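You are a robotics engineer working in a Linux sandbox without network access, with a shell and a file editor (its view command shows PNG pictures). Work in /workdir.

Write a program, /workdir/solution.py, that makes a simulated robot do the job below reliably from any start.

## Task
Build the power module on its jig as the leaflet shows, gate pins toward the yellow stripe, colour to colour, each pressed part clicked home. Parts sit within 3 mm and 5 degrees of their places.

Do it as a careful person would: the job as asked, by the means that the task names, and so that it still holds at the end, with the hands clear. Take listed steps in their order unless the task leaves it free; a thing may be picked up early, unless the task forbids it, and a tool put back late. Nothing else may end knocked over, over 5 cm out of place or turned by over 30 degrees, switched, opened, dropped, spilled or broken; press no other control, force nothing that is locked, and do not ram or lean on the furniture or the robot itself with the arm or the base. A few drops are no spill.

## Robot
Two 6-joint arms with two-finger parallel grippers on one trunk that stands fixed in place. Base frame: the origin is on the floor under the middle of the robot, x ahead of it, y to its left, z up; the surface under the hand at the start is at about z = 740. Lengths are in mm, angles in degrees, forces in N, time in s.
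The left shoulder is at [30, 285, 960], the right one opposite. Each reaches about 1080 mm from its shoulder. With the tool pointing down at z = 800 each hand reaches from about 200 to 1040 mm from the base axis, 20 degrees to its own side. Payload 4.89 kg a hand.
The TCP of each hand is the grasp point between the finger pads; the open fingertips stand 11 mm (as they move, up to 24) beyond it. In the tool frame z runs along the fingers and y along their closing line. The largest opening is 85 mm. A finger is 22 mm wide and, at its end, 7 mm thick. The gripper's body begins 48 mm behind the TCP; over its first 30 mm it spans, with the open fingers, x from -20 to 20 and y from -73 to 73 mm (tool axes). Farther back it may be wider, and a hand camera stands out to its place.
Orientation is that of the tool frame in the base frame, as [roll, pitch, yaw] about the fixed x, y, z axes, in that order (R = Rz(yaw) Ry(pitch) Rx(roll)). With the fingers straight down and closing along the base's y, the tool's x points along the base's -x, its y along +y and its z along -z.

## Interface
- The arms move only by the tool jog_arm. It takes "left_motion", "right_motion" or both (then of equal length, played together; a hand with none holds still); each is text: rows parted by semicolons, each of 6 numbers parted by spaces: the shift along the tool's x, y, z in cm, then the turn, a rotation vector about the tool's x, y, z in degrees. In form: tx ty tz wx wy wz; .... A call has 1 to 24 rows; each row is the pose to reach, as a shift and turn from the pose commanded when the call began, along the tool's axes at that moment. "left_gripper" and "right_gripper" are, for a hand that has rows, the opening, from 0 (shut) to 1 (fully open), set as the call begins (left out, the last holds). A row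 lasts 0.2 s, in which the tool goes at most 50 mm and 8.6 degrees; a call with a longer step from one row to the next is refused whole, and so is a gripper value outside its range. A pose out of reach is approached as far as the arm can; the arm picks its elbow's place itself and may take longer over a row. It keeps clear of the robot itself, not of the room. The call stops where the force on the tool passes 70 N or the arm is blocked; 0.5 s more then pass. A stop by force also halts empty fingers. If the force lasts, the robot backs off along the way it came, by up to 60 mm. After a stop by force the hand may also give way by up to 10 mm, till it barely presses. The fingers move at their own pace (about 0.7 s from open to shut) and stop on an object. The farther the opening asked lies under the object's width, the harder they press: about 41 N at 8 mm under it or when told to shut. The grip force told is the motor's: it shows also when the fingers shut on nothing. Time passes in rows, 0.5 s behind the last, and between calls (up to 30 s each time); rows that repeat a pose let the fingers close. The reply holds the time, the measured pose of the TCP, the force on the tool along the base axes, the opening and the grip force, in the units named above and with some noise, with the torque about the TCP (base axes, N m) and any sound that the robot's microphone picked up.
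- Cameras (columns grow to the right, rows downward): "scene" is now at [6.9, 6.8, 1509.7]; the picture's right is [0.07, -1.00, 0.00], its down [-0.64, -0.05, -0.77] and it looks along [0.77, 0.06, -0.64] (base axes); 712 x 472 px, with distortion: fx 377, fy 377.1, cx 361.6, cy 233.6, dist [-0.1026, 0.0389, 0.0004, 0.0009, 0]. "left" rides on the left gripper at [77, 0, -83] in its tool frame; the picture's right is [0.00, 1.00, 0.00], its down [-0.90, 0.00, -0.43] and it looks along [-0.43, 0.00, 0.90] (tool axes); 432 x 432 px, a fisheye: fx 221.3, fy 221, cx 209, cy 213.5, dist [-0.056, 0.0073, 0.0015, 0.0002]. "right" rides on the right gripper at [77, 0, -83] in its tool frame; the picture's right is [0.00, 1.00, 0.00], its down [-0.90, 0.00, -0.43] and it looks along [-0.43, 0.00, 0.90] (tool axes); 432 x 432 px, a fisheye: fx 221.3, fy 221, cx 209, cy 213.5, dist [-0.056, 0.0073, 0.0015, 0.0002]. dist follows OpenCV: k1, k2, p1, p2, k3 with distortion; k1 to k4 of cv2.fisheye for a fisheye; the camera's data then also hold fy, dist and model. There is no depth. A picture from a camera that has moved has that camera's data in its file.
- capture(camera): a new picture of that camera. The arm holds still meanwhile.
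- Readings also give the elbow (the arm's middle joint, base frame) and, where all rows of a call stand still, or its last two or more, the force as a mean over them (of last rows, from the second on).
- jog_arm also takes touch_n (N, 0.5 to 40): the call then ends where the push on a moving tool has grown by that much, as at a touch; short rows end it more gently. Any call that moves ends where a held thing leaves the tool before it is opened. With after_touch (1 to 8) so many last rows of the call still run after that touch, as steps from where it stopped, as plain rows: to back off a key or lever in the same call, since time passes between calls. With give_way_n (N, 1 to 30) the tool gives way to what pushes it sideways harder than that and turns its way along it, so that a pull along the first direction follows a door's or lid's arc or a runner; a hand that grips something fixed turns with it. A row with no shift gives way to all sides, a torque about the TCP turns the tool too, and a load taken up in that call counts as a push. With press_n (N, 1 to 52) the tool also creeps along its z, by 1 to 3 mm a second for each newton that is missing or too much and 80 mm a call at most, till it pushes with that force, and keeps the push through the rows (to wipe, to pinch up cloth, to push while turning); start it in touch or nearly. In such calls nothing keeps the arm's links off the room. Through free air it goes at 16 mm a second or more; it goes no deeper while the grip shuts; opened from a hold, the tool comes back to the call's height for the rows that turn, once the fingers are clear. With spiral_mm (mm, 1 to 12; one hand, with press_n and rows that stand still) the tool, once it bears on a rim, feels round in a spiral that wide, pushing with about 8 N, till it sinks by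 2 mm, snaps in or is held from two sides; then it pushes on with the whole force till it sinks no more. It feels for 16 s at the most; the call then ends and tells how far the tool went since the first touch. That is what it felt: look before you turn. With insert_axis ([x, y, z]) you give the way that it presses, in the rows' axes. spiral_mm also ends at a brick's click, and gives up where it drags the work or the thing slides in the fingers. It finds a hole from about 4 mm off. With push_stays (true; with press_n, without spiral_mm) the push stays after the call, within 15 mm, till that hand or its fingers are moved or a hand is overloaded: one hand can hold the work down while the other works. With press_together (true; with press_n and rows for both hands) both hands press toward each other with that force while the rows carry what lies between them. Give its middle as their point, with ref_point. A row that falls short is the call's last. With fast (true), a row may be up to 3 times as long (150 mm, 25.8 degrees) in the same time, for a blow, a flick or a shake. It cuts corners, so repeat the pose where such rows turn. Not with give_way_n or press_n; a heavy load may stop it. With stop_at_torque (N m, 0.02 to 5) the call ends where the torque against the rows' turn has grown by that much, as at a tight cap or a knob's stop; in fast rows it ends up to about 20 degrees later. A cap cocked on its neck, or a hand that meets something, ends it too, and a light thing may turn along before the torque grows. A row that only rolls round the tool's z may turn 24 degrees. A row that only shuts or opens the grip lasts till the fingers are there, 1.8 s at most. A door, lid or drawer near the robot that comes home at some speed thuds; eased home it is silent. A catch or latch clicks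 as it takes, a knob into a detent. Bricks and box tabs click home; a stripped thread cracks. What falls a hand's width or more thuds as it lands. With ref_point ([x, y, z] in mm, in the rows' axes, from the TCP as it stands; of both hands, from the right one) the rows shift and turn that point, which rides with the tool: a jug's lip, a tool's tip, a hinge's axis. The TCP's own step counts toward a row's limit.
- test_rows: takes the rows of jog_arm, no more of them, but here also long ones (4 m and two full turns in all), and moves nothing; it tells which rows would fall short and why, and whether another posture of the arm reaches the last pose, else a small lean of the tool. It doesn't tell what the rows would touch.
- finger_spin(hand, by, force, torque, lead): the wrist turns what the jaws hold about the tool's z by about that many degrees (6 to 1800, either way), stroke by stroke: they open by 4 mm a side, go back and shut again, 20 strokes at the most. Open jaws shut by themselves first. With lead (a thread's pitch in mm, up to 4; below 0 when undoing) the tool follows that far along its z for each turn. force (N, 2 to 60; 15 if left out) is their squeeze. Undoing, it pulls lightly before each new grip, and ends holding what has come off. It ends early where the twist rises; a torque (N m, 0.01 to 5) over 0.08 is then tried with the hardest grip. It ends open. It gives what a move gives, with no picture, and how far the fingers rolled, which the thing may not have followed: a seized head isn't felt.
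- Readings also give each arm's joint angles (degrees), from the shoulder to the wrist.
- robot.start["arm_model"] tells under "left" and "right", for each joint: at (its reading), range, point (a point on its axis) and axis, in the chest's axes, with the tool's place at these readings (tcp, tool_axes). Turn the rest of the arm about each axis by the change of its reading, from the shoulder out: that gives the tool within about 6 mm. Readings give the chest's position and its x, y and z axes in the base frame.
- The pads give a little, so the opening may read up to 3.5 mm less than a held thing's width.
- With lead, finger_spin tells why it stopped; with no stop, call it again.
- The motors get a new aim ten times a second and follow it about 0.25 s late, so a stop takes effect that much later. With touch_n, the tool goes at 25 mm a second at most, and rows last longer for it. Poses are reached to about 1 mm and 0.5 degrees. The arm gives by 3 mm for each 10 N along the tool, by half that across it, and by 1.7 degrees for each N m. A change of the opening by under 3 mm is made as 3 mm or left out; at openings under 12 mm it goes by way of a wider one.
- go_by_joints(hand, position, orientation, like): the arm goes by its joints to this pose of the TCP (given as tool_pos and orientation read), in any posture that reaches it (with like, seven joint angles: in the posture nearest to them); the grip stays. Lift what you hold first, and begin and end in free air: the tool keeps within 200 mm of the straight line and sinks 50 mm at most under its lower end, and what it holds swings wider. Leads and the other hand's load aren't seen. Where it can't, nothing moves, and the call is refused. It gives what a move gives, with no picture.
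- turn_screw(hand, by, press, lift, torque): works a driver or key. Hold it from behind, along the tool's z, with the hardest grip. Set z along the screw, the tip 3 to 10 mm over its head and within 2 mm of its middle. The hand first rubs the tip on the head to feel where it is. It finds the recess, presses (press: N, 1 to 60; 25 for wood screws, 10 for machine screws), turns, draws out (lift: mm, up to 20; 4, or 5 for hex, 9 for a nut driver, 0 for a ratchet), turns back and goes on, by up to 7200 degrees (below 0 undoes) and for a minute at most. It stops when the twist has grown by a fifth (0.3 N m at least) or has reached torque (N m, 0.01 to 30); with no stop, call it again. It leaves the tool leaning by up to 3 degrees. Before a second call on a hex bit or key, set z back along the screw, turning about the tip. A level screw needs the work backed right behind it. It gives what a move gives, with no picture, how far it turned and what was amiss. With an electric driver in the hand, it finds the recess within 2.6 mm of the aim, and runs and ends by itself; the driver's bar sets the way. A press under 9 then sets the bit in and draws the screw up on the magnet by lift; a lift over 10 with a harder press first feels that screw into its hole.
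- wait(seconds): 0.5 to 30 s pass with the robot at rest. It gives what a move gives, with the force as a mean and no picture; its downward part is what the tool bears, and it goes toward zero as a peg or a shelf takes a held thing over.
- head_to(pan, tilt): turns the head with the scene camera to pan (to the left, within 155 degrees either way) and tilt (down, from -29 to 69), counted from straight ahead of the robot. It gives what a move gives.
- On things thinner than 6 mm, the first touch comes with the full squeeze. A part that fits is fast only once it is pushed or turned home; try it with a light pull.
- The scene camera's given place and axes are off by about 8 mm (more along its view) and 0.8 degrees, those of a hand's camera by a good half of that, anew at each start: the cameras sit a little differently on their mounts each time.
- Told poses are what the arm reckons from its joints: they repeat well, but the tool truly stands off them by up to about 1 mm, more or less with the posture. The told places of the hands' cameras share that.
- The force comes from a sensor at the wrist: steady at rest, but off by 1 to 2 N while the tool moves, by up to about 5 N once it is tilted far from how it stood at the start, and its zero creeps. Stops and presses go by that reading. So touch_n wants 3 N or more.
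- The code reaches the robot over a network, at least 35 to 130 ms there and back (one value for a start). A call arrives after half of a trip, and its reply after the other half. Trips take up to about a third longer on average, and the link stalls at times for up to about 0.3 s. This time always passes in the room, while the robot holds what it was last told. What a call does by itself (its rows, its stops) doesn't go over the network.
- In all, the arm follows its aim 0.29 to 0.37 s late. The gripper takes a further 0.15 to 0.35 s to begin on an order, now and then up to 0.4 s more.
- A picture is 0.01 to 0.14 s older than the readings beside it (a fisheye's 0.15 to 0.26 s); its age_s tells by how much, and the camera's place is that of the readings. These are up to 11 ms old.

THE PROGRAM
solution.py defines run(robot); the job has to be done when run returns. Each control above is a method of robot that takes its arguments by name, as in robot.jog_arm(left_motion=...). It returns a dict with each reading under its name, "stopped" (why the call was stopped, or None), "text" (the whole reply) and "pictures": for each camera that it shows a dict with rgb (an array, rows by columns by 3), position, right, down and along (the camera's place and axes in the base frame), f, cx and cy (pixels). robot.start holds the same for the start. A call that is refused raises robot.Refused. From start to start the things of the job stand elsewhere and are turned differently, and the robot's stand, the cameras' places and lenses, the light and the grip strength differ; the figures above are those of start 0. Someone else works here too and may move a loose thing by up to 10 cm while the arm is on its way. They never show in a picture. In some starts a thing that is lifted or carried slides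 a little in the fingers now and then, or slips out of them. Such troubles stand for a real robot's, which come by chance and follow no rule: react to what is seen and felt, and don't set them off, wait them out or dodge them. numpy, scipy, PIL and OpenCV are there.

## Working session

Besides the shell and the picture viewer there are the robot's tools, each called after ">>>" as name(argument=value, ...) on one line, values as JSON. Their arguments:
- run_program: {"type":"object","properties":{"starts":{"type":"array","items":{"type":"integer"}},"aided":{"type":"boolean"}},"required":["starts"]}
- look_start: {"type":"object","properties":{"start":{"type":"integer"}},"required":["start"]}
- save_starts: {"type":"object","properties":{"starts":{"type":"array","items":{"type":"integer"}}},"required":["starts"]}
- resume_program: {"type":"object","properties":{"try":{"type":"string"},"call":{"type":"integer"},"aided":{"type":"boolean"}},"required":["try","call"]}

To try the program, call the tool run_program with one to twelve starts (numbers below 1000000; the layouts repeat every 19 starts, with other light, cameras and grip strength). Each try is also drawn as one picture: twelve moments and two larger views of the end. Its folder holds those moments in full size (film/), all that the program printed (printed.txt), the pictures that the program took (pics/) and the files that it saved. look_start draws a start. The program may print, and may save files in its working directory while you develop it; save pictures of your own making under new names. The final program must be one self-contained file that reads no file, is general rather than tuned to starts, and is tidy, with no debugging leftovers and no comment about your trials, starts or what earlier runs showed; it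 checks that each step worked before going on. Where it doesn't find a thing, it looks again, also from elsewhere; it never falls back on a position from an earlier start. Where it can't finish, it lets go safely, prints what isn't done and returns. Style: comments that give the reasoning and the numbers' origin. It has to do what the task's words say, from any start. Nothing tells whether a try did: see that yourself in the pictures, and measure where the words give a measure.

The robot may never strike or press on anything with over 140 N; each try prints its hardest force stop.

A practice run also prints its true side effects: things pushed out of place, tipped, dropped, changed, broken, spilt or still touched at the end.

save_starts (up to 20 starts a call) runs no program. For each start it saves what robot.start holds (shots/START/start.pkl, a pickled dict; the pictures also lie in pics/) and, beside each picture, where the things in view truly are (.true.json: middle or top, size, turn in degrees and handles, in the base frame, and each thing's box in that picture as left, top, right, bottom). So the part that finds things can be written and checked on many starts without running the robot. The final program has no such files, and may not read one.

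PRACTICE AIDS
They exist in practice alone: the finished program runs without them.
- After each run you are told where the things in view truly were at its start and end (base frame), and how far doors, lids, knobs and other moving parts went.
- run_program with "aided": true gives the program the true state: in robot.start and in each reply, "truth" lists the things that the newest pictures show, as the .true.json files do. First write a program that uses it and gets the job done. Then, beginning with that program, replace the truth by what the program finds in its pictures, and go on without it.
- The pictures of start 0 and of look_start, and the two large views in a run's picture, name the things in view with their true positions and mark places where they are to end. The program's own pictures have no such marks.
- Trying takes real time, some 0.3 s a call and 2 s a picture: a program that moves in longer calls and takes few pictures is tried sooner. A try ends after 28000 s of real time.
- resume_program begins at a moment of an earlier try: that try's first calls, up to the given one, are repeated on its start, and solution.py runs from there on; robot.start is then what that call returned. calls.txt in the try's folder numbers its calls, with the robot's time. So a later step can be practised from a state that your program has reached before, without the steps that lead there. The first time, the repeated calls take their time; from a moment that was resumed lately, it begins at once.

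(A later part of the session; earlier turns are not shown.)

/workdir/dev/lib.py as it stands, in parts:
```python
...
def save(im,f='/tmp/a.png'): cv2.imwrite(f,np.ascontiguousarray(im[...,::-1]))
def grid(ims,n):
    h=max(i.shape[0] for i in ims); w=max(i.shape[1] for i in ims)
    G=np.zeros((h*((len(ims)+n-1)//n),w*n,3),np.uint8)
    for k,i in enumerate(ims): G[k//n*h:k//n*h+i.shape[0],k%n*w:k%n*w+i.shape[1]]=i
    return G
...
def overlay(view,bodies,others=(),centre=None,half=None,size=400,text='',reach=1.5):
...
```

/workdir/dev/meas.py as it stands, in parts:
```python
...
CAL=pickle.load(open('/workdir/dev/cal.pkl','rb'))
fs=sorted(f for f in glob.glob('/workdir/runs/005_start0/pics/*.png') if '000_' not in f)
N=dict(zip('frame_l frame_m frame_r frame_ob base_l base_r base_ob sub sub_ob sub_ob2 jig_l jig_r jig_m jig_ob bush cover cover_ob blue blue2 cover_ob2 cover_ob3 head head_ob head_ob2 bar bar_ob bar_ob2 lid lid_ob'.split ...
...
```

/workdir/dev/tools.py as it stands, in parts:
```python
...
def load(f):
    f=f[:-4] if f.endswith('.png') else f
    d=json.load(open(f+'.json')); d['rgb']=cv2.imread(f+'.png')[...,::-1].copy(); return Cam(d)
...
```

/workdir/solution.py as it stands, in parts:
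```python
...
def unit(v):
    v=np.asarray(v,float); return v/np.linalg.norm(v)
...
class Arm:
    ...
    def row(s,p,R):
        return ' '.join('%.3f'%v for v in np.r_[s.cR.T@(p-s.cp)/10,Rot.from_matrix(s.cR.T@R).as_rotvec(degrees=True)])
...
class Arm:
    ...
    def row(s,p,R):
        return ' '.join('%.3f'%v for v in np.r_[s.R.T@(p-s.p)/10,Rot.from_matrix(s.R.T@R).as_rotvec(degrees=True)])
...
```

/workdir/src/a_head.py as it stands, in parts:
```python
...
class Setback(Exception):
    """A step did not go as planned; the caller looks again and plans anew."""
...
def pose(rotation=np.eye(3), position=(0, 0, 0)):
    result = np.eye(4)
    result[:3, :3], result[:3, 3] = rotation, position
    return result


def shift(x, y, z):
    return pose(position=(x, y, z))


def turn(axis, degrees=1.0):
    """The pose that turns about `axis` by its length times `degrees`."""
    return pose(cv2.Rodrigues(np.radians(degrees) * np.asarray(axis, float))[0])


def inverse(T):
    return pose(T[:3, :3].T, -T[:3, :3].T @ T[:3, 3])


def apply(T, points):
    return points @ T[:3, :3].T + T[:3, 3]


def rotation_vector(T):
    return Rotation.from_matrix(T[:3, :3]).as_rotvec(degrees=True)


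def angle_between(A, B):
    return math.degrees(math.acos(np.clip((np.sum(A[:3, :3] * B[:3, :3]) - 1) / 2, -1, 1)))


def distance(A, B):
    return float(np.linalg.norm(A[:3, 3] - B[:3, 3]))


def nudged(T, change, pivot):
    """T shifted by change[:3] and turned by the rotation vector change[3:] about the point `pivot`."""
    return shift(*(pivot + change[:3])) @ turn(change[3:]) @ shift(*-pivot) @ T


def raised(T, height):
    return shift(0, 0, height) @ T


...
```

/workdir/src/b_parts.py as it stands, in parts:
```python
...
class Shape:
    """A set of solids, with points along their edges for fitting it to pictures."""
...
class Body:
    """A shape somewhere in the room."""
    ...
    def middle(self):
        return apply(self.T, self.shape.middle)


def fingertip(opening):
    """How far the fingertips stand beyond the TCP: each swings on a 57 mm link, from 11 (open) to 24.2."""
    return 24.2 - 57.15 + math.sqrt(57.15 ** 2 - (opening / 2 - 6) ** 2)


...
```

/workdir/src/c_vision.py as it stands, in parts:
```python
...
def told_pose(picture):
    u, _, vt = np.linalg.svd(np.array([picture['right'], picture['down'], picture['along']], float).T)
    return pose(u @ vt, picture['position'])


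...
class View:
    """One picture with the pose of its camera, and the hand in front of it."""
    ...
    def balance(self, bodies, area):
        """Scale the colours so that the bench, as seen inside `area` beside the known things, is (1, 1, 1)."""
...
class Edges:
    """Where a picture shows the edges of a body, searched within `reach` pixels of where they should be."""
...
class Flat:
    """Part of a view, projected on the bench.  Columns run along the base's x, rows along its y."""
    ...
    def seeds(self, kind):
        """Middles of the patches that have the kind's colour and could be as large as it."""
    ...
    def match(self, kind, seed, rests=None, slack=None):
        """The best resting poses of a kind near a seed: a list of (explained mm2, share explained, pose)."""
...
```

```bash
cd /workdir; cat > src/d_room.py <<'E'
# ---------------------------------------------------------------------------------------------- clearance

FAR = 30.0                      # gaps wider than this are not told apart


class Blocks:
    """Boxes with rounded edges, as arrays; a ball is a box of no size."""

    def __init__(self, rows):
        self.middles, self.axes, self.halves, self.radii = (np.array(column, float) for column in zip(*rows))


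def block_rows(bodies, radius=0.0):
    return [(apply(body.T, (solid.low + solid.high) / 2), body.T[:3, :3], (solid.high - solid.low) / 2, radius)
            for body in bodies for solid in body.shape.solids if not solid.mark]


def gaps(middles, axes, halves, radii, fixed):
    """The least gap to the `fixed` blocks for each of several placings of a set of moving blocks.

    Near pairs are tested along the separating axes of two boxes, which never overstates a gap.
    """
    local = np.einsum('fij,nmfi->nmfj', fixed.axes, middles[:, :, None] - fixed.middles)
    outside = local - np.clip(local, -fixed.halves, fixed.halves)
    n, m, f = np.nonzero(np.linalg.norm(outside, axis=-1) < (np.linalg.norm(halves, axis=1) + radii + FAR)[:, None])
    own, other = axes[n, m], fixed.axes[f]
    crossed = np.cross(own.transpose(0, 2, 1)[:, :, None], other.transpose(0, 2, 1)[:, None]).reshape(-1, 9, 3)
    lines = unit(np.concatenate([own.transpose(0, 2, 1), other.transpose(0, 2, 1), crossed,
                                 np.einsum('pij,pj->pi', other, outside[n, m, f])[:, None]], 1))
    gap = (np.abs(lines @ (middles[n, m] - fixed.middles[f])[..., None]) - np.abs(lines @ own) @ halves[m, :, None]
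           - np.abs(lines @ other) @ fixed.halves[f, :, None])[..., 0].max(1, initial=0) - radii[m] - fixed.radii[f]
    result = np.full(len(middles), FAR)
    np.minimum.at(result, n, gap)
    return result


def hand_rows(narrow, wide):
    """The room, in tool axes, that a hand takes while its opening changes between two values.

    The two pads come first.  The sizes are from the robot's data and from the hand camera's view of its fingers.
    """
    tip, rows = fingertip(narrow), []
    for breadth, thickness, back, front, spare in ((11, 7.3, tip - 38, tip, 0), (11, 12, tip - 38, tip - 11, 1),
                                                   (17, 30, -48, tip - 38, 2)):
        for side in (-1, 1):
            inner, outer = narrow / 2, wide / 2 + thickness
            rows.append(((0, side * (inner + outer) / 2, (back + front) / 2), np.eye(3),
                         (breadth, (outer - inner) / 2, (front - back) / 2), spare))
    rows.append(((0, 0, -70), np.eye(3), (18, 60 + 0.14 * wide, 20), 3))            # links
    rows.append(((0, 0, -150), np.eye(3), (0, 0, 40), 47))                          # body and force sensor
    rows.append(((62, 0, -95), np.eye(3), (20, 0, 0), 22))                          # camera on its bracket
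    return rows

E
cat > src/e_arm.py <<'E'
# ---------------------------------------------------------------------------------------------- arms

# The arm's build, read off the joint axes in robot.start['arm_model'].
SHOULDER = np.array([60.0, 420.0, 960.0])       # of the left arm; the right one is its mirror image
UPPER_ARM, FOREARM, SIDE_STEP, WRIST_STEP, HAND_LENGTH = 425.0, 392.0, 134.0, 100.0, 242.0
WRIST_RADIUS = 72.0             # the housings of the wrist joints, with 5 mm to spare
WIDEST = 85.0
ROW_LENGTH, ROW_TURN, ROW_COUNT = 44.0, 7.6, 24     # a little under the limits of jog_arm
POINTING_DOWN = turn(Y, 180)
TRAVEL_HEIGHT = 46.0            # the tallest loose part is 38 mm high, and may not be where it was last seen


class Hand:
    """One arm with its gripper and its camera."""

    def __init__(self, robot, side):
        self.robot, self.side, self.sign = robot, side, 1 if side == 'left' else -1
        self.shoulder = SHOULDER * (1, self.sign, 1)
        self.limits = np.delete(np.array(robot.start['arm_model'][side]['range']), 2, 0) + (4, -4)
        self.read(robot.start)
        self.mounts = [inverse(self.T) @ told_pose(robot.start['pictures'][side])]
        self.mount = self.mounts[0]         # the camera in the tool's frame, as told
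        self.mount_error = np.eye(4)        # from the told camera to the true one
        self.load = None                    # the held part, in the tool's frame

    def read(self, reply):
        rotation = Rotation.from_euler('xyz', reply[self.side + '_orientation'], degrees=True).as_matrix()
        self.T = pose(rotation, reply[self.side + '_tool_pos'])
        self.opening = max(0.0, min(WIDEST, reply[self.side + '_opening']))
        self.force = np.array(reply.get(self.side + '_mean force', reply[self.side + '_force']), float)

    # Kinematics, for arrays of tool poses

    def posture(self, poses):
        """Joint angles (elbow up), whether they can be taken, and the middles of the wrist's housings."""
        side, along, across = self.sign, poses[:, :3, 2], poses[:, :3, 0]
        wrist = poses[:, :3, 3] - HAND_LENGTH * along
        away = wrist - self.shoulder
        heading = np.arctan2(away[:, 1], away[:, 0]) \
            + side * np.arcsin(SIDE_STEP / np.maximum(np.hypot(away[:, 0], away[:, 1]), SIDE_STEP))
        ahead = np.c_[np.cos(heading), np.sin(heading), 0 * heading]
        outward = side * np.cross(Z, ahead)
        dip = np.arctan2(-np.sum(along * ahead, 1), -along[:, 2])
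        step = np.cos(dip)[:, None] * ahead - np.sin(dip)[:, None] * Z
        knee = wrist - WRIST_STEP * step
        radius, height = np.sum((knee - self.shoulder) * ahead, 1), knee[:, 2] - self.shoulder[2]
        span = np.hypot(radius, height)
        elbow = np.arccos(np.clip((span ** 2 - UPPER_ARM ** 2 - FOREARM ** 2) / (2 * UPPER_ARM * FOREARM), -1, 1))
        lift = np.arctan2(radius, height) - np.arctan2(FOREARM * np.sin(elbow), UPPER_ARM + FOREARM * np.cos(elbow))
        swing = np.arccos(np.clip(-np.sum(along * outward, 1), -1, 1))
        roll = side * np.arctan2(np.sum(np.cross(step, across) * along, 1), -np.sum(step * across, 1))
        joints = np.degrees(np.c_[-side * heading, lift, elbow, lift + elbow - dip, swing, roll])
        # Keep away from the stretched elbow and the straight wrist, where small moves need fast joints,
        # and from the other arm's resting place.
        possible = np.all((joints > self.limits[:, 0]) & (joints < self.limits[:, 1]), 1) & (joints[:, 2] > 13) \
            & (np.abs(joints[:, 4] - 90) < 62) & (side * wrist[:, 1] > -330) & (wrist[:, 0] > 400)
        return joints, possible, np.stack([wrist, knee, knee + SIDE_STEP * outward], 1)

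    def orientation(self, joints):
        """The tool's orientations for an array of joint angles."""
        side = self.sign
        angles = np.c_[-side * joints[:, 0], joints[:, 1] + joints[:, 2] - joints[:, 3], side * joints[:, 4]]
        flange = np.array([[-1, 0, 0], [0, 0, -side], [0, -side, 0]])
        return Rotation.from_euler('ZYX', angles, degrees=True).as_matrix() @ flange \
            @ Rotation.from_euler('z', -side * joints[:, 5:], degrees=True).as_matrix()

    def room(self, poses, obstacles, openings, load=None):
        """For each pose: the least gap to the obstacles (negative if out of reach), and the hand's least height.

        The pads are meant to come near the bench, so its gap counts only for the rest of the arm.
        """
        _, possible, housings = self.posture(poses)
        gap, lowest = np.full(len(poses), -1.0), np.zeros(len(poses))
        if possible.any():
            poses, housings = poses[possible], housings[possible]
            rows = hand_rows(min(openings), max(openings))
            count = len(rows)
            own = Blocks(rows + block_rows([load] if load else []) + [((0, 0, 0), np.eye(3), (0, 0, 0), WRIST_RADIUS)] * 3)
            middles = np.einsum('nij,mj->nmi', poses[:, :3, :3], own.middles) + poses[:, None, :3, 3]
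            middles[:, -3:] = housings
            axes = poses[:, None, :3, :3] @ own.axes
            heights = middles[..., 2] - np.sum(np.abs(axes[:, :, 2]) * own.halves, -1) - own.radii - BENCH_Z
            arm_heights = np.c_[heights[:, 2:count], heights[:, -3:]].min(1)
            gap[possible] = np.minimum(gaps(middles, axes, own.halves, own.radii, obstacles), arm_heights)
            lowest[possible] = heights.min(1)
        return gap, lowest

    def path(self, start, goal, timing=1.0):
        """Poses on the straight line, four to a row.  The wrist's joints turn evenly, or late or early."""
        ends = self.posture(np.array([start, goal]))[0]
        rows = max(1, math.ceil(distance(start, goal) / ROW_LENGTH), math.ceil(angle_between(start, goal) / ROW_TURN))
        while True:
            share = np.linspace(0, 1, 4 * rows + 1)[:, None]
            turned = share ** timing if timing >= 1 else 1 - (1 - share) ** (1 / timing)
            poses = np.tile(np.eye(4), (len(share), 1, 1))
            poses[:, :3, 3] = start[:3, 3] + share * (goal[:3, 3] - start[:3, 3])
            poses[:, :3, :3] = self.orientation(ends[0] + turned * (ends[1] - ends[0]))
            if all(angle_between(a, b) < ROW_TURN for a, b in zip(poses[::4], poses[4::4])):
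                return poses
            rows += 1

    # Moves

    def jog(self, poses, opening=None, **options):
        """One call of jog_arm.  The rows count from the measured pose, so what was amiss before is made up."""
        steps = [inverse(self.T) @ T for T in poses]
        options[self.side + '_motion'] = '; '.join(
            ' '.join('%.4f' % value for value in (*step[:3, 3] / 10, *rotation_vector(step))) for step in steps)
        if opening is not None:
            options[self.side + '_gripper'] = min(1.0, max(0.0, opening / WIDEST))
        reply = self.robot.jog_arm(**options)
        self.read(reply)
        return reply

    def follow(self, poses, opening=None):
        """Move through free air."""
        for first in range(0, len(poses), ROW_COUNT):
            reply = self.jog(poses[first:first + ROW_COUNT], opening)
            if reply['stopped'] or 'out of reach' in reply['text']:
                raise Setback('the %s arm stopped on its way: %s' % (self.side, reply['stopped'] or 'out of reach'))

    def go(self, goal, opening=None, rest=0):
        """Move straight to a pose, and stay there for `rest` rows."""
        self.follow([*self.path(self.T, goal)[4::4], *[goal] * rest], opening)

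    def settle(self, goal):
        """Take out what a long move leaves over, down to the noise of the readings."""
        for _ in range(4):
            if distance(self.T, goal) < 0.35 and angle_between(self.T, goal) < 0.25:
                break
            self.go(goal, rest=1)

    def route(self, start, goal, obstacles, openings):
        """The lowest way across that is clear, as the poses between going straight up and straight down."""
        for height in BENCH_Z + np.arange(70, 330, 12):
            ends = [raised(T, max(0, height - T[2, 3])) for T in (start, goal)]
            for timing in (1, 2, 0.5):
                poses = self.path(*ends, timing)
                gap, lowest = self.room(poses, obstacles, openings, self.load)
                if gap.min() > 8 and lowest.min() > TRAVEL_HEIGHT:
                    return poses
                if gap.min() >= 0:
                    break           # it is within reach, so only more height can help
        return None

    def travel(self, goal, obstacles, opening=None):
        """Go up, across and down.  The opening changes on the way across."""
        openings = (self.opening, self.opening if opening is None else opening)
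        poses = self.route(self.T, goal, obstacles, openings)
        if poses is None:
            raise Setback('the %s arm has no clear way' % self.side)
        if distance(self.T, poses[0]) > 2:
            self.go(poses[0])
        if distance(poses[-1], goal) > 2:
            self.follow(poses[4::4], opening)
            self.go(goal, rest=1)
        else:
            self.follow([*poses[4::4], goal, goal], opening)

    # Pictures

    def photograph(self):
        """A picture and the opening.  The camera's told pose has less noise than the tool's, so it replaces it."""
        picture = self.robot.capture(camera=self.side)['pictures'][self.side]
        self.mounts.append(inverse(self.T) @ told_pose(picture))
        mean = np.mean(self.mounts, 0)
        self.mount = pose(Rotation.from_matrix(mean[:3, :3]).as_matrix(), mean[:3, 3])
        self.T = told_pose(picture) @ inverse(self.mount)
        return picture, self.opening

    def view(self, picture, opening):
        told = told_pose(picture)
        return View(picture, told @ self.mount_error, told @ inverse(self.mount), opening)

    def sight_poses(self, point, reach, slant, bearing=0.0, pitch=0.0):
        """Tool poses, all round the line of sight, that put the camera `reach` away from a point.

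        The line is `slant` off the vertical, toward the shoulder or `bearing` beside it.  The fingers are parallel
        to it, or turned by `pitch` about their closing line, which brings the point nearer to the picture's middle.
        """
        line = turn(apply(turn(Z, bearing), unit(np.cross(Z, self.shoulder - point))), slant)
        poses = np.array([line @ turn(Z, yaw) @ POINTING_DOWN @ turn(Y, pitch) for yaw in range(0, 360, 15)])
        poses[:, :3, 3] = point + reach * line[:3, 2] - poses[:, :3, :3] @ (self.mount @ self.mount_error)[:3, 3]
        return poses

    def effort(self, poses, start=None):
        """How far the joints have to turn to these poses."""
        joints = self.posture(np.concatenate([[self.T if start is None else start], poses]))[0]
        return np.abs(joints[1:] - joints[0]).max(1)

E
cat > dev/build.sh <<'E'
#!/bin/bash
# usage: dev/build.sh [main.py]  -> solution.py (with recorder, unless main is "final")
cd /workdir
python - "$@" <<'P'
import sys,glob
parts=[open(f).read().rstrip('\n') for f in sorted(glob.glob('src/*.py'))]
if sys.argv[1:]!=['final']:
    parts+=[open(f).read().rstrip('\n') for f in sys.argv[1:]]+[open('dev/recorder.py').read().rstrip('\n')]
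open('solution.py','w').write('\n\n\n'.join(parts)+'\n')
P
python -c "compile(open('/workdir/solution.py').read(),'s','exec')" && wc -l solution.py
E
chmod +x dev/build.sh
cat > dev/recorder.py <<'E'
import pickle as _pk, traceback as _tb, time as _time
class _Rec:
    def __init__(s, robot):
        s._r, s.start, s.Refused, s.log, s.t = robot, robot.start, robot.Refused, [], 0.0
        s.log.append(('start', {}, s._strip(robot.start)))
    def _strip(s, r):
        r = dict(r); r['pictures'] = {k: {a: b for a, b in p.items() if a != 'rgb'} for k, p in r.get('pictures', {}).items()}
        return r
    def __getattr__(s, name):
        def call(**kw):
            try: r = getattr(s._r, name)(**kw)
            except s._r.Refused as e:
                s.log.append((name, kw, {'refused': str(e)})); raise
            s.log.append((name, kw, s._strip(r))); s.t = r.get('time', s.t)
            return r
        return call
_inner = run
_REC = None
def dbg(*a):
    _DBG.append('[%d %.0fs] ' % (len(_REC.log) - 1, _REC.t) + ' '.join(str(np.round(x, 2)) if isinstance(x, (np.ndarray, float)) else str(x) for x in a))
_DBG = []
_print = print
def print(*a):
    dbg('PRINT', *a); _print(*a)
def run(robot):
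    global _REC
    np.set_printoptions(precision=2, suppress=True, linewidth=200)
    _REC = _Rec(robot); t0 = _time.process_time()
    try: _inner(_REC)
    except Exception: print('CRASH', _tb.format_exc()[-900:])
    finally:
        dbg('cpu', _time.process_time() - t0)
        _pk.dump(_REC.log, open('log.pkl', 'wb')); open('dbg.txt', 'w').write('\n'.join(_DBG) + '\n')
E
cat > /tmp/t4.py <<'E'
exec(open('dev/lib.py').read())
class R: start=pickle.load(open('shots/0/start.pkl','rb'))
for side in('left','right'):
    h=Hand(R,side); j,p,hs=h.posture(h.T[None]); print(j,p,hs, angle_between(pose(h.orientation(j)[0]),h.T))
    P=h.sight_poses(np.array([800,0,740.]),150,24,30,15)
    j,p,hs=h.posture(P); print(max(angle_between(pose(a),b) for a,b in zip(h.orientation(j),P)), p.astype(int))
    ob=Blocks(block_rows([Body(JIG,shift(820,0,740)@turn(Z,-90))]*10))
    t=time.time(); print(h.room(P,ob,(20,30)),time.time()-t)
    t=time.time(); r=h.route(h.T,P[p][3],ob,(85,20)); print(len(r),time.time()-t)
    c=P[0]@h.mount; print(c[:3,3],c[:3,2],unit(np.array([800,0,740.])-c[:3,3]))
E
python /tmp/t4.py
```

```text
[[ 12.7    5.69 102.83 108.52  90.    12.7 ]] [ True] [[[ 531.8   176.3  1258.4 ]
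  [ 434.25  198.29 1258.4 ]
  [ 463.71  329.01 1258.4 ]]] 0.0
1.7075472925031877e-06 [1 1 1 1 1 1 1 1 1 1 1 0 1 1 1 1 1 1 1 1 1 1 1 1]
(array([24.45, 21.69, 17.97, 13.84,  8.32,  8.15,  3.34,  1.44,  4.25,  1.44,  4.32, -1.  ,  6.55,  4.73,  4.21,  1.12,  4.41,  1.13,  3.57,  7.63,  8.45, 13.93, 18.03,
       21.65]), array([42.45, 39.69, 35.97, 31.7 , 26.32, 19.74, 13.34,  7.57,  2.82, -0.59, -2.42,  0.  , -0.98, -2.37, -2.2 , -0.34,  3.08,  7.82, 13.57, 19.92, 26.45, 31.85, 36.03,
       39.65])) 0.01032567024230957
37 0.01924920082092285
[738.99  -0.45 877.03] [ 0.57  0.   -0.83] [ 0.41  0.   -0.91]
[[-11.3    8.41  87.36  95.78  90.1  -11.3 ]] [ True] [[[ 627.7  -396.78 1341.1 ]
  [ 529.64 -377.18 1341.07]
  [ 503.38 -508.59 1341.07]]] 1.7075472925031877e-06
1.7075472925031877e-06 [1 1 1 1 1 1 1 1 1 1 1 1 1 0 1 1 1 1 1 1 1 1 1 1]
(array([ 8.35, 13.31, 17.6 , 21.31, 24.08, 23.4 , 24.21, 21.44, 18.76, 16.75, 14.71, 11.84,  6.37, -1.  ,  0.  , -1.  , -2.  , -2.  , -2.  , -1.  , -2.  , -2.  , -2.  ,
        1.9 ]), array([25.92, 31.31, 35.6 , 39.31, 42.05, 39.22, 35.56, 31.32, 25.87, 19.29, 12.88,  7.09,  2.32,  0.  , -2.99, -3.16, -1.75, -3.29, -3.11, -1.23,  2.23,  7.04, 12.86,
       19.3 ])) 0.01120901107788086
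53 0.016373872756958008
[769.11 -52.61 877.03] [ 0.38  0.34 -0.86] [ 0.21  0.35 -0.91]
```

```bash
cd /workdir; cat > src/f_calibration.py <<'E'
# ---------------------------------------------------------------------------------------------- calibration

def find_jig(views):
    """The jig's pose, roughly, from whichever view shows most of it."""
    found = []
    for view in views:
        flat = Flat(view, view.eye[:2] - 330, view.eye[:2] + 330, 3.0)
        found += [flat.match(JIG, seed)[0] for seed in flat.seeds(JIG)]
    if not found or max(share for _, share, _ in found) < 0.3:
        raise Setback('the jig is not in sight')
    return max(found, key=lambda match: match[0])[2]


def calibration_poses(hand, jig, obstacles, count=8):
    """Views of the jig that differ as much as can be, since only turns tell where the camera sits."""
    point = apply(jig, np.array([0, 0, BED_Z]))
    poses = np.concatenate([hand.sight_poses(point, reach, slant, bearing, 12)[::2] for reach, slant, bearing in
                            [(170, 0, 0)] + [(195, 26, bearing) for bearing in range(0, 360, 45)] + [(210, 38, 0)]])
    gap, lowest = hand.room(poses, obstacles, (hand.opening,))
    poses = poses[(gap > 15) & (lowest > TRAVEL_HEIGHT + 10)]
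    chosen = [poses[np.argmin(poses[:, 2, 2])]]
    while len(chosen) < count:
        chosen.append(max(poses, key=lambda T: min(angle_between(T, other) + 2 * np.degrees(
            np.linalg.norm(T[:3, 2] - other[:3, 2])) for other in chosen)))
    rolls = hand.posture(np.array([hand.T] + chosen))[0][:, 5]
    return [chosen[i] for i in np.argsort(rolls[1:] * (1 if rolls[0] < 0 else -1))]


def calibrate(hand, views, jig):
    """Set the error of the camera's mount so that all views agree on the jig; returns the jig's pose."""
    sightings = []
    for view in views:
        flat = Flat(view, jig[:2, 3] - 220, jig[:2, 3] + 220, 2.0)
        body = Body(JIG, flat.match(JIG, jig[:2, 3], slack=24)[0][2])
        body.T, quality = fit(body, [view], [], FREE, reaches=(8, 5, 2.5, 1.5))
        if quality > 0.5:
            sightings.append(Edges(view, body, [], 1.5))
    if len(sightings) < 4:
        raise Setback('the %s camera sees too little of the jig' % hand.side)

    def jig_at(values):
        return nudged(jig, np.r_[values[6:8], BENCH_Z - jig[2, 3], 0, 0, values[8]], jig[:3, 3])

    def residuals(values):
        # The arm's own error, which changes with its posture, is a small shift of each view: 0.3 mm of it
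        # weighs like a dozen edge points a third of a pixel off.
        error, slips = shift(*values[:3]) @ turn(values[3:6]), values[9:].reshape(-1, 3)
        return np.concatenate([edges.residuals(jig_at(values), shift(*slip) @ edges.view.T @ error)
                               for edges, slip in zip(sightings, slips)] + [3.5 * slips.ravel()])

    values = least_squares(residuals, np.zeros(9 + 3 * len(sightings)), loss='soft_l1', f_scale=0.5).x
    hand.mount_error = hand.mount_error @ shift(*values[:3]) @ turn(values[3:6])
    dbg('cal', hand.side, len(sightings), values[:6], jig_at(values)[:3, 3], 'slips', values[9:].reshape(-1, 3).std(0))
    return jig_at(values)

E
cat > dev/m1.py <<'E'
BENCH_AREA = ((630, -520), (1000, 620))
def run(robot):
    hands = [Hand(robot, 'left'), Hand(robot, 'right')]
    wall = Body(Shape([box(20, 0, 40, 1600, 0, 400, None)], spacing=1000), shift(1000, 0, BENCH_Z) @ turn(Y, 20))
    ob = Blocks(block_rows([wall]))
    def use(hand):
        for h in hands:
            rest = shift(520, h.sign * 620, 960) @ POINTING_DOWN
            if h is not hand and distance(h.T, rest) > 20: h.travel(rest, ob)
    shots = []
    for hand, pts in zip(hands, ([(730, 60), (730, 310), (730, 560), (950, 560), (950, 310), (950, 60)], [(730, -440), (730, -190), (950, -190), (950, -440)][::1])):
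        use(hand)
        for p in pts:
            point = np.array([*p, BENCH_Z])
            for slant in (0, 8, 16, 24, 32):
                poses = hand.sight_poses(point, 270, slant, 0, 15)
                gap, low = hand.room(poses, ob, (20,))
                if (gap > 10).any(): break
            poses = poses[gap > 10]
            goal = poses[np.argmin(hand.effort(poses))]
            hand.travel(goal, ob, 20)
            dbg(p, slant, distance(hand.T, goal), angle_between(hand.T, goal))
            shots.append((hand, hand.photograph()))
    jig = find_jig([h.view(*s).balance([], BENCH_AREA) for h, s in shots])
    dbg('jig', jig[:3, 3])
    cal = []
    for hand in hands[::-1]:
        use(hand); views = []
        for goal in calibration_poses(hand, jig, ob):
            hand.travel(goal, ob)
            dbg('err', distance(hand.T, goal), angle_between(hand.T, goal))
            cal.append((hand, hand.photograph()))
            views.append(hand.view(*cal[-1][1]).balance([Body(JIG, jig)], BENCH_AREA))
        jig = calibrate(hand, views, jig)
    _pk.dump(dict(jig=jig, hands={h.side: (h.mount, h.mount_error) for h in hands}, shots=[(h.side, s) for h, s in shots], cal=[(h.side, s) for h, s in cal]), open('survey.pkl', 'wb'))
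E
dev/build.sh dev/m1.py
```

```text
969 solution.py
```

>>> run_program(starts=[0,3,13,17])

```text
start 0: the program ran to its end; ended at 100 s after 55 calls; force stops 0; side effects: none; picture: runs/009_start0/film.png
truly, at the start (base frame, mm): module baseplate middle [913.0, 289.0, 754.0], turned -87.0 degrees; case frame middle [813.0, 197.0, 749.0], turned 96.0 degrees; die substrate middle [683.0, 438.0, 758.0], turned 170.0 degrees; die substrate middle [722.0, 284.0, 758.0], turned -38.0 degrees; die substrate middle [668.0, -7.0, 758.0], turned 166.0 degrees; corner bushing middle [751.0, -63.0, 747.0], turned -153.0 degrees; corner bushing middle [686.0, -175.0, 747.0], turned -27.0 degrees; corner bushing middle [978.0, -259.0, 747.0], turned 71.0 degrees; gate pin header middle [935.0, -116.0, 743.0], turned 177.0 degrees; gate pin header middle [627.0, -441.0, 743.0], turned -7.0 degrees; gate pin header middle [880.0, -479.0, 743.0], turned 52.0 degrees; red supply terminal middle [788.0, -199.0, 759.0], turned -103.0 degrees; blue supply terminal middle [698.0, -300.0, 759.0], turned -75.0 degrees; module lid middle [890.0, -351.0, 755.0], turned -126.0 degrees; orange lug cover middle [690.0, -240.0, 745.0], turned -156.0 degrees; green lug cover middle [906.0, -163.0, 745.0], turned 105.0 degrees
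truly, at the end (base frame, mm): module baseplate middle [913.0, 289.0, 754.0], turned -87.0 degrees; case frame middle [813.0, 197.0, 749.0], turned 96.0 degrees; die substrate middle [722.0, 284.0, 758.0], turned -38.0 degrees; die substrate middle [668.0, -7.0, 758.0], turned 166.0 degrees; corner bushing middle [751.0, -63.0, 747.0], turned -153.0 degrees; corner bushing middle [686.0, -175.0, 747.0], turned -27.0 degrees; corner bushing middle [976.0, 0.0, 747.0], turned 111.0 degrees; corner bushing middle [978.0, -259.0, 747.0], turned 71.0 degrees; gate pin header middle [935.0, -116.0, 743.0], turned 177.0 degrees; gate pin header middle [627.0, -441.0, 743.0], turned -7.0 degrees; gate pin header middle [880.0, -479.0, 743.0], turned 52.0 degrees; red supply terminal middle [788.0, -199.0, 759.0], turned -103.0 degrees; blue supply terminal middle [698.0, -300.0, 759.0], turned -75.0 degrees; module lid middle [890.0, -351.0, 755.0], turned -126.0 degrees; orange lug cover middle [690.0, -240.0, 745.0], turned -156.0 degrees; green lug cover middle [906.0, -163.0, 745.0], turned 105.0 degrees

start 3: the program ran to its end; ended at 98 s after 55 calls; force stops 0; side effects: none; picture: runs/009_start3/film.png
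truly, at the start (base frame, mm): module baseplate middle [917.0, 354.0, 754.0], turned -89.0 degrees; case frame middle [728.0, 331.0, 749.0], turned 101.0 degrees; die substrate middle [938.0, 144.0, 758.0], turned -152.0 degrees; die substrate middle [649.0, 489.0, 758.0], turned 151.0 degrees; die substrate middle [735.0, 180.0, 758.0], turned 1.0 degrees; corner bushing middle [824.0, 266.0, 747.0], turned -93.0 degrees; corner bushing middle [904.0, -61.0, 747.0], turned 123.0 degrees; corner bushing middle [723.0, -124.0, 747.0], turned -98.0 degrees; corner bushing middle [624.0, 215.0, 747.0], turned 168.0 degrees; gate pin header middle [947.0, 27.0, 743.0], turned 150.0 degrees; gate pin header middle [789.0, -120.0, 743.0], turned 128.0 degrees; gate pin header middle [964.0, -62.0, 743.0], turned 175.0 degrees; red supply terminal middle [861.0, -119.0, 759.0], turned -128.0 degrees; blue supply terminal middle [887.0, -150.0, 759.0], turned -92.0 degrees; module lid middle [943.0, -193.0, 755.0], turned -97.0 degrees; orange lug cover middle [664.0, -215.0, 745.0], turned 66.0 degrees
truly, at the end (base frame, mm): module baseplate middle [917.0, 354.0, 754.0], turned -89.0 degrees; case frame middle [728.0, 331.0, 749.0], turned 101.0 degrees; die substrate middle [938.0, 144.0, 758.0], turned -152.0 degrees; die substrate middle [735.0, 180.0, 758.0], turned 1.0 degrees; corner bushing middle [824.0, 266.0, 747.0], turned -93.0 degrees; corner bushing middle [904.0, -61.0, 747.0], turned 123.0 degrees; corner bushing middle [723.0, -124.0, 747.0], turned -98.0 degrees; corner bushing middle [624.0, 215.0, 747.0], turned 168.0 degrees; gate pin header middle [947.0, 27.0, 743.0], turned 150.0 degrees; gate pin header middle [789.0, -120.0, 743.0],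 turned 128.0 degrees; gate pin header middle [964.0, -62.0, 743.0], turned 175.0 degrees; red supply terminal middle [861.0, -119.0, 759.0], turned -128.0 degrees; blue supply terminal middle [887.0, -150.0, 759.0], turned -92.0 degrees; module lid middle [943.0, -193.0, 755.0], turned -97.0 degrees; orange lug cover middle [664.0, -215.0, 745.0], turned 66.0 degrees; green lug cover middle [639.0, -321.0, 745.0], turned -122.0 degrees

start 13: the program ran to its end; ended at 89 s after 49 calls; force stops 0; side effects: none; picture: runs/009_start13/film.png
truly, at the start (base frame, mm): module baseplate middle [918.0, 299.0, 754.0], turned -99.0 degrees; case frame middle [818.0, 365.0, 749.0], turned -94.0 degrees; die substrate middle [732.0, 125.0, 758.0], turned -85.0 degrees; die substrate middle [715.0, 202.0, 758.0], turned -105.0 degrees; die substrate middle [695.0, 365.0, 758.0], turned 167.0 degrees; corner bushing middle [729.0, 46.0, 747.0], turned 62.0 degrees; corner bushing middle [959.0, 41.0, 747.0], turned 31.0 degrees; corner bushing middle [909.0, -142.0, 747.0], turned 45.0 degrees; gate pin header middle [977.0, -88.0, 743.0], turned 35.0 degrees; gate pin header middle [782.0, -92.0, 743.0], turned -49.0 degrees; gate pin header middle [861.0, -102.0, 743.0], turned 33.0 degrees; red supply terminal middle [710.0, -168.0, 759.0], turned -54.0 degrees; blue supply terminal middle [750.0, -160.0, 759.0], turned -64.0 degrees; module lid middle [867.0, -232.0, 755.0], turned -50.0 degrees; orange lug cover middle [659.0, -1.0, 745.0], turned 107.0 degrees; green lug cover middle [963.0, -2.0, 745.0], turned 57.0 degrees
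truly, at the end (base frame, mm): module baseplate middle [918.0, 299.0, 754.0], turned -99.0 degrees; case frame middle [818.0, 365.0, 749.0], turned -94.0 degrees; die substrate middle [732.0, 125.0, 758.0], turned -85.0 degrees; die substrate middle [715.0, 202.0, 758.0], turned -105.0 degrees; die substrate middle [695.0, 365.0, 758.0], turned 167.0 degrees; corner bushing middle [729.0, 46.0, 747.0], turned 62.0 degrees; corner bushing middle [959.0, 41.0, 747.0], turned 31.0 degrees; corner bushing middle [909.0, -142.0, 747.0], turned 45.0 degrees; corner bushing middle [887.0, 93.0, 747.0], turned -92.0 degrees; gate pin header middle [977.0, -88.0, 743.0], turned 35.0 degrees; gate pin header middle [782.0, -92.0, 743.0], turned -49.0 degrees; gate pin header middle [861.0, -102.0, 743.0], turned 33.0 degrees; red supply terminal middle [710.0, -168.0, 759.0], turned -54.0 degrees; blue supply terminal middle [750.0, -160.0, 759.0], turned -64.0 degrees; module lid middle [867.0, -232.0, 755.0], turned -50.0 degrees; orange lug cover middle [659.0, -1.0, 745.0], turned 107.0 degrees
CRASH Traceback (most recent call last):
  File "solution.py", line 965, in run
    try: _inner(_REC)
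         ~~~~~~^^^^^^
  File "solution.py", line 929, in run
    hand.travel(goal, ob)
    ~~~~~~~~~~~^^^^^^^^^^
  File "solution.py", line 803, in travel
    raise Setback('the %s arm has no clear way' % self.side)
<run_path>.Setback: the left arm has no clear way

start 17: the program ran to its end; ended at 96 s after 55 calls; force stops 0; side effects: none; picture: runs/009_start17/film.png
truly, at the start (base frame, mm): module baseplate middle [930.0, 376.0, 754.0], turned -88.0 degrees; case frame middle [828.0, 377.0, 749.0], turned 87.0 degrees; die substrate middle [671.0, 447.0, 758.0], turned 104.0 degrees; die substrate middle [712.0, 116.0, 758.0], turned 167.0 degrees; die substrate middle [928.0, 64.0, 758.0], turned 15.0 degrees; corner bushing middle [657.0, 145.0, 747.0], turned -116.0 degrees; corner bushing middle [753.0, 50.0, 747.0], turned -160.0 degrees; corner bushing middle [850.0, -157.0, 747.0], turned -87.0 degrees; corner bushing middle [929.0, -320.0, 747.0], turned -12.0 degrees; gate pin header middle [966.0, -4.0, 743.0], turned 7.0 degrees; gate pin header middle [723.0, -154.0, 743.0], turned -50.0 degrees; gate pin header middle [783.0, -305.0, 743.0], turned 13.0 degrees; red supply terminal middle [814.0, -103.0, 759.0], turned -121.0 degrees; blue supply terminal middle [760.0, -79.0, 759.0], turned -79.0 degrees; module lid middle [998.0, -205.0, 755.0], turned -73.0 degrees; orange lug cover middle [678.0, 13.0, 745.0], turned -78.0 degrees
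truly, at the end (base frame, mm): module baseplate middle [930.0, 376.0, 754.0], turned -88.0 degrees; case frame middle [828.0, 377.0, 749.0], turned 87.0 degrees; die substrate middle [712.0, 116.0, 758.0], turned 167.0 degrees; die substrate middle [928.0, 64.0, 758.0], turned 15.0 degrees; corner bushing middle [657.0, 145.0, 747.0], turned -116.0 degrees; corner bushing middle [753.0, 50.0, 747.0], turned -160.0 degrees; corner bushing middle [850.0, -157.0, 747.0], turned -87.0 degrees; corner bushing middle [929.0, -320.0, 747.0], turned -12.0 degrees; gate pin header middle [966.0, -4.0, 743.0], turned 7.0 degrees; gate pin header middle [723.0, -154.0, 743.0], turned -50.0 degrees; gate pin header middle [783.0, -305.0, 743.0], turned 13.0 degrees; red supply terminal middle [814.0, -103.0, 759.0], turned -121.0 degrees; blue supply terminal middle [760.0, -79.0, 759.0], turned -79.0 degrees; module lid middle [998.0, -205.0, 755.0], turned -73.0 degrees; orange lug cover middle [678.0, 13.0, 745.0], turned -78.0 degrees; green lug cover middle [781.0, -139.0, 745.0], turned 172.0 degrees
```

```bash
cd /workdir; cat runs/009_start0/dbg.txt | head -40 | cut -c1-150; grep -h "cal\|jig\|cpu" runs/009_start{3,13,17}/dbg.txt; python - <<'E'
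import pickle
c=pickle.load(open('dev/cal.pkl','rb')); print(c[0,'left'][:6].round(2),c[0,'right'][:6].round(2))
E
```

```text
[2 5s] (730, 60) 0 0.98 0.16
[4 7s] (730, 310) 0 0.93 0.49
[6 10s] (730, 560) 0 1.2 0.32
[8 13s] (950, 560) 0 0.73 0.31
[10 15s] (950, 310) 0 0.63 0.39
[12 18s] (950, 60) 0 1.41 0.26
[15 25s] (730, -440) 0 1.06 0.2
[17 27s] (730, -190) 0 0.32 0.45
[19 30s] (950, -190) 0 0.54 0.29
[21 33s] (950, -440) 0 0.52 0.22
[22 33s] jig [825.64 -44.6  740.  ]
[23 40s] err 1.33 0.42
[25 42s] err 0.69 0.25
[27 46s] err 0.94 0.43
[29 48s] err 1.47 0.29
[31 52s] err 1.02 0.45
[33 56s] err 1.1 0.3
[35 58s] err 1.14 0.39
[37 62s] err 0.72 0.45
[38 62s] cal right 8 [ 1.05  2.3   3.69  0.04  0.26 -0.15] [819.82 -50.01 740.  ] slips [0.3  0.41 0.55]
[40 78s] err 1.11 0.11
[42 81s] err 0.95 0.09
[44 85s] err 0.5 0.14
[46 89s] err 0.96 0.21
[48 91s] err 0.54 0.31
[50 94s] err 0.19 0.45
[52 97s] err 0.98 0.36
[54 100s] err 0.65 0.43
[55 100s] cal left 8 [ 2.71 -1.65 -9.92 -0.08 -0.04  0.11] [819.66 -50.3  740.  ] slips [0.19 3.38 0.18]
[55 100s] cpu 15.73
[22 33s] jig [819.06  46.61 740.  ]
[38 60s] cal right 8 [ 4.69 -4.17 -0.71  0.38 -0.31  0.02] [820.31  49.08 740.  ] slips [0.37 0.17 0.15]
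[55 98s] cal left 8 [-1.18  0.64  1.94 -0.06  0.09  0.36] [820.1   50.06 740.  ] slips [0.18 0.13 0.1 ]
[55 98s] cpu 14.81
[22 32s] jig [822.3   43.53 740.  ]
[38 60s] cal right 8 [ 5.52  0.6  -5.85 -0.39 -0.36  0.08] [820.49  49.79 740.  ] slips [0.23 0.23 0.32]
[49 89s] PRINT CRASH Traceback (most recent call last):
[49 89s] cpu 9.08
[22 33s] jig [824.18  54.24 740.  ]
[38 58s] cal right 8 [ 2.13 -1.57 -0.07 -0.3   0.01  0.35] [819.97  49.83 740.  ] slips [0.17 0.13 0.09]
[55 96s] cal left 8 [ 0.51 -3.15 -4.05  0.06  0.22  0.14] [819.54  49.26 740.  ] slips [0.26 0.15 0.27]
[55 96s] cpu 14.73
[  2.81  -2.02 -10.25  -0.16  -0.08  -0.19] [ 1.43  2.88  3.08  0.18  0.11 -0.15]
```

```bash
cd /workdir; cat > dev/replay.py <<'E'
"""exec this after lib.py.  Fake(run_dir) replays a recorded run."""
class Done(BaseException): pass
class Fake:
    class Refused(Exception): pass
    def __init__(s,d,stop=None):
        s.d=d if d.startswith('/') else '/workdir/runs/'+d; s.log=pickle.load(open(s.d+'/log.pkl','rb')); s.i=0; s.stop=stop; s.start=s.reply(0)
    def reply(s,i):
        r=dict(s.log[i][2]); r['pictures']={k:dict(p,rgb=cv2.imread('%s/pics/%03d_%s.png'%(s.d,i,k))[...,::-1].copy()) for k,p in r.get('pictures',{}).items()}; return r
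    def __getattr__(s,name):
        def call(**kw):
            s.i+=1
            if s.i>=len(s.log) or (s.stop and s.i>s.stop): raise Done()
            if s.log[s.i][0]!=name: print('DIVERGED at',s.i,name,s.log[s.i][0]); raise Done()
            return s.reply(s.i)
        return call
VERB=[True]
def dbg(*a):
    if VERB[0]: print(*[np.round(x,2) if isinstance(x,(np.ndarray,float)) else x for x in a])
E
cat > /tmp/t5.py <<'E'
exec(open('dev/lib.py').read()); exec(open('dev/replay.py').read()); exec(open('dev/m1.py').read())
VERB[0]=False
try: run(Fake('009_start13'))
except Setback:
    tb=sys.exc_info()[2]
    while tb.tb_next: tb=tb.tb_next
    L=tb.tb_frame.f_locals; h=L['self']; print(h.T,L['goal'],h.posture(np.array([h.T,L['goal']]))[0])
    P=h.path(h.T,L['goal']); print(h.room(P,L['obstacles'],(20,)))
E
python /tmp/t5.py
```

```text
[ WARN:0@0.509] global loadsave.cpp:275 findDecoder imread_('/workdir/runs/009_start13/pics/003_left.png'): can't open/read file: check file path/integrity
Traceback (most recent call last):
  File "/tmp/t5.py", line 3, in <module>
    try: run(Fake('009_start13'))
         ~~~^^^^^^^^^^^^^^^^^^^^^
  File "<string>", line 23, in run
  File "/workdir/src/e_arm.py", line 164, in photograph
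    picture = self.robot.capture(camera=self.side)['pictures'][self.side]
              ~~~~~~~~~~~~~~~~~~^^^^^^^^^^^^^^^^^^
  File "<string>", line 14, in call
  File "<string>", line 8, in reply
TypeError: 'NoneType' object is not subscriptable
```

```bash
cd /workdir; ls runs/009_start13/pics | grep png | head -8; ls runs/009_start13/; head -8 runs/009_start13/calls.txt; python - <<'E'
import pickle
L=pickle.load(open('runs/009_start13/log.pkl','rb')); print([(i,l[0],list(l[2]['pictures'])) for i,l in enumerate(L[:8])])
E
```

```text
000_left.png
000_right.png
000_scene.png
004_left.png
006_left.png
008_left.png
011_left.png
013_left.png
calls.txt
dbg.txt
film
film.png
log.pkl
pics
printed.txt
solution.py
1 3.3 s jog_arm
2 5.7 s jog_arm
3 5.8 s capture
4 8.1 s jog_arm
5 8.1 s capture
6 10.4 s jog_arm
7 10.5 s capture
8 13.4 s jog_arm
[(0, 'start', ['scene', 'right', 'left']), (1, 'jog_arm', []), (2, 'jog_arm', []), (3, 'capture', ['left']), (4, 'jog_arm', []), (5, 'capture', ['left']), (6, 'jog_arm', []), (7, 'capture', ['left'])]
```

```bash
cd /workdir; sed -i "s/%(s.d,i,k)/%(s.d,i+1 if i else 0,k)/" dev/replay.py; python /tmp/t5.py
```

```text
[ WARN:0@0.466] global loadsave.cpp:275 findDecoder imread_('/workdir/runs/009_start13/pics/010_left.png'): can't open/read file: check file path/integrity
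Traceback (most recent call last):
  File "/tmp/t5.py", line 3, in <module>
    try: run(Fake('009_start13'))
         ~~~^^^^^^^^^^^^^^^^^^^^^
  File "<string>", line 23, in run
  File "/workdir/src/e_arm.py", line 164, in photograph
    picture = self.robot.capture(camera=self.side)['pictures'][self.side]
              ~~~~~~~~~~~~~~~~~~^^^^^^^^^^^^^^^^^^
  File "<string>", line 14, in call
  File "<string>", line 8, in reply
TypeError: 'NoneType' object is not subscriptable
```

```bash
cd /workdir; python - <<'E'
s=open('dev/replay.py').read()
s=s.replace("s.i=0; s.stop=stop;","s.i=0; s.stop=stop; fs=sorted((f for f in glob.glob(s.d+'/pics/*.png') if '/000_' not in f),key=lambda f:int(os.path.basename(f).split('_')[0])); s.file=dict(zip([i for i,l in enumerate(s.log) if l[0]=='capture'],fs));")
s=s.replace("cv2.imread('%s/pics/%03d_%s.png'%(s.d,i+1 if i else 0,k))","cv2.imread(s.file[i] if i else '%s/pics/000_%s.png'%(s.d,k))")
open('dev/replay.py','w').write(s)
E
python /tmp/t5.py
```

```text
[[ -0.85  -0.5   -0.18 871.28]
 [ -0.49   0.87  -0.11  79.6 ]
 [  0.21  -0.    -0.98 831.63]
 [  0.     0.     0.     1.  ]] [[ -0.2   -0.83   0.52 762.09]
 [ -0.88  -0.08  -0.46 136.45]
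 [  0.43  -0.55  -0.71 831.59]
 [  0.     0.     0.     1.  ]] [[ 11.72  75.25  12.44  78.58  81.8   41.1 ]
 [  3.7   43.05 103.53 184.3   64.64  98.7 ]]
(array([-1., 30., 30., 30., 30., 30., 30., 30., 30., 30., 30., 30., 30., 30., 30., 30., 30., 30., 30., 30., 30., 30., 30., 30., 30., 30., 30., 30., 30., 30., 30., 30.,
       30., 30., 30., 30., 30., 30., 30., 30., 30., 30., 30., 30., 30.]), array([ 0.  , 65.58, 65.41, 65.23, 65.05, 64.87, 64.68, 64.49, 64.3 , 64.11, 63.91, 63.71, 63.52, 63.32, 63.13, 62.93, 62.74, 62.55, 62.36, 62.18, 62.  , 61.83, 61.66,
       61.49, 61.33, 61.18, 61.04, 60.9 , 60.77, 60.65, 60.54, 60.44, 60.35, 60.26, 60.19, 60.13, 60.08, 60.04, 60.02, 60.  , 60.  , 60.01, 60.03, 60.07, 60.12]))
```

```bash
cd /workdir; python - <<'E'
s=open('src/e_arm.py').read()
s=s.replace("""np.delete(np.array(robot.start['arm_model'][side]['range']), 2, 0) + (4, -4)""","""np.delete(np.array(robot.start['arm_model'][side]['range']), 2, 0)
        self.limits[2, 0], self.limits[4] = 9, (25, 155)    # near a straight elbow or wrist, small moves need fast joints""")
s=s.replace('''    def posture(self, poses):
        """Joint angles (elbow up), whether they can be taken, and the middles of the wrist's housings."""''','''    def posture(self, poses):
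        """Joint angles (elbow up), the degrees left to the nearest limit, and the middles of the wrist's housings."""''')
s=s.replace(s[s.index("        # Keep away from the stretched elbow"):s.index("        return joints, possible")],"""        leeway = np.minimum(joints - self.limits[:, 0], self.limits[:, 1] - joints).min(1)
        # The wrist also keeps away from the trunk and from where the other arm rests; 5 mm count as a degree.
        leeway = np.minimum(leeway, np.minimum(side * wrist[:, 1] + 350, wrist[:, 0] - 380) / 5)
""").replace("return joints, possible,","return joints, leeway,")
s=s.replace("def room(self, poses, obstacles, openings, load=None):","def room(self, poses, obstacles, openings, load=None, leeway=5.0):")
s=s.replace("""        _, possible, housings = self.posture(poses)
""","""        _, left_over, housings = self.posture(poses)
        possible = left_over > leeway
""")
s=s.replace("self.room(poses, obstacles, openings, self.load)","self.room(poses, obstacles, openings, self.load, 0)")
open('src/e_arm.py','w').write(s)
E
cat > /tmp/t6.py <<'E'
exec(open('dev/lib.py').read()); exec(open('dev/replay.py').read())
AREA=((630, -520), (1000, 620))
ims=[]
for n in (0,3,17):
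    D=pickle.load(open('runs/009_start%d/survey.pkl'%n,'rb')); R=Fake('009_start%d'%n)
    for side in('left','right'):
        h=Hand(R,side); h.mount,h.mount_error=D['hands'][side]
        vs=[h.view(*s).balance([Body(JIG,D['jig'])],AREA) for sd,s in D['cal'] if sd==side]
        print(n,side,h.mount[:3,3],[v.opening for v in vs])
        v=vs[2]; ims.append(overlay(v,[v.hand[0]],[Body(JIG,D['jig'])],size=480,half=45))
save(grid(ims,3))
E
python /tmp/t6.py
```

```text
0 left [ 77.33  -0.5  -82.05] [20.3, 20.3, 20.3, 20.3, 20.3, 20.3, 20.3, 20.3]
0 right [ 77.75   0.55 -82.79] [20.3, 20.3, 20.3, 20.3, 20.3, 20.3, 20.3, 20.3]
3 left [ 77.21  -0.42 -81.98] [20.1, 20.1, 20.1, 20.1, 20.1, 20.1, 20.1, 20.1]
3 right [ 77.76   0.62 -82.67] [20.1, 20.1, 20.1, 20.1, 20.1, 20.1, 20.1, 20.1]
17 left [ 77.24  -0.38 -82.04] [20.4, 20.4, 20.4, 20.4, 20.4, 20.4, 20.4, 20.4]
17 right [ 77.71   0.66 -82.76] [20.1, 20.1, 20.1, 20.1, 20.1, 20.1, 20.1, 20.1]
```

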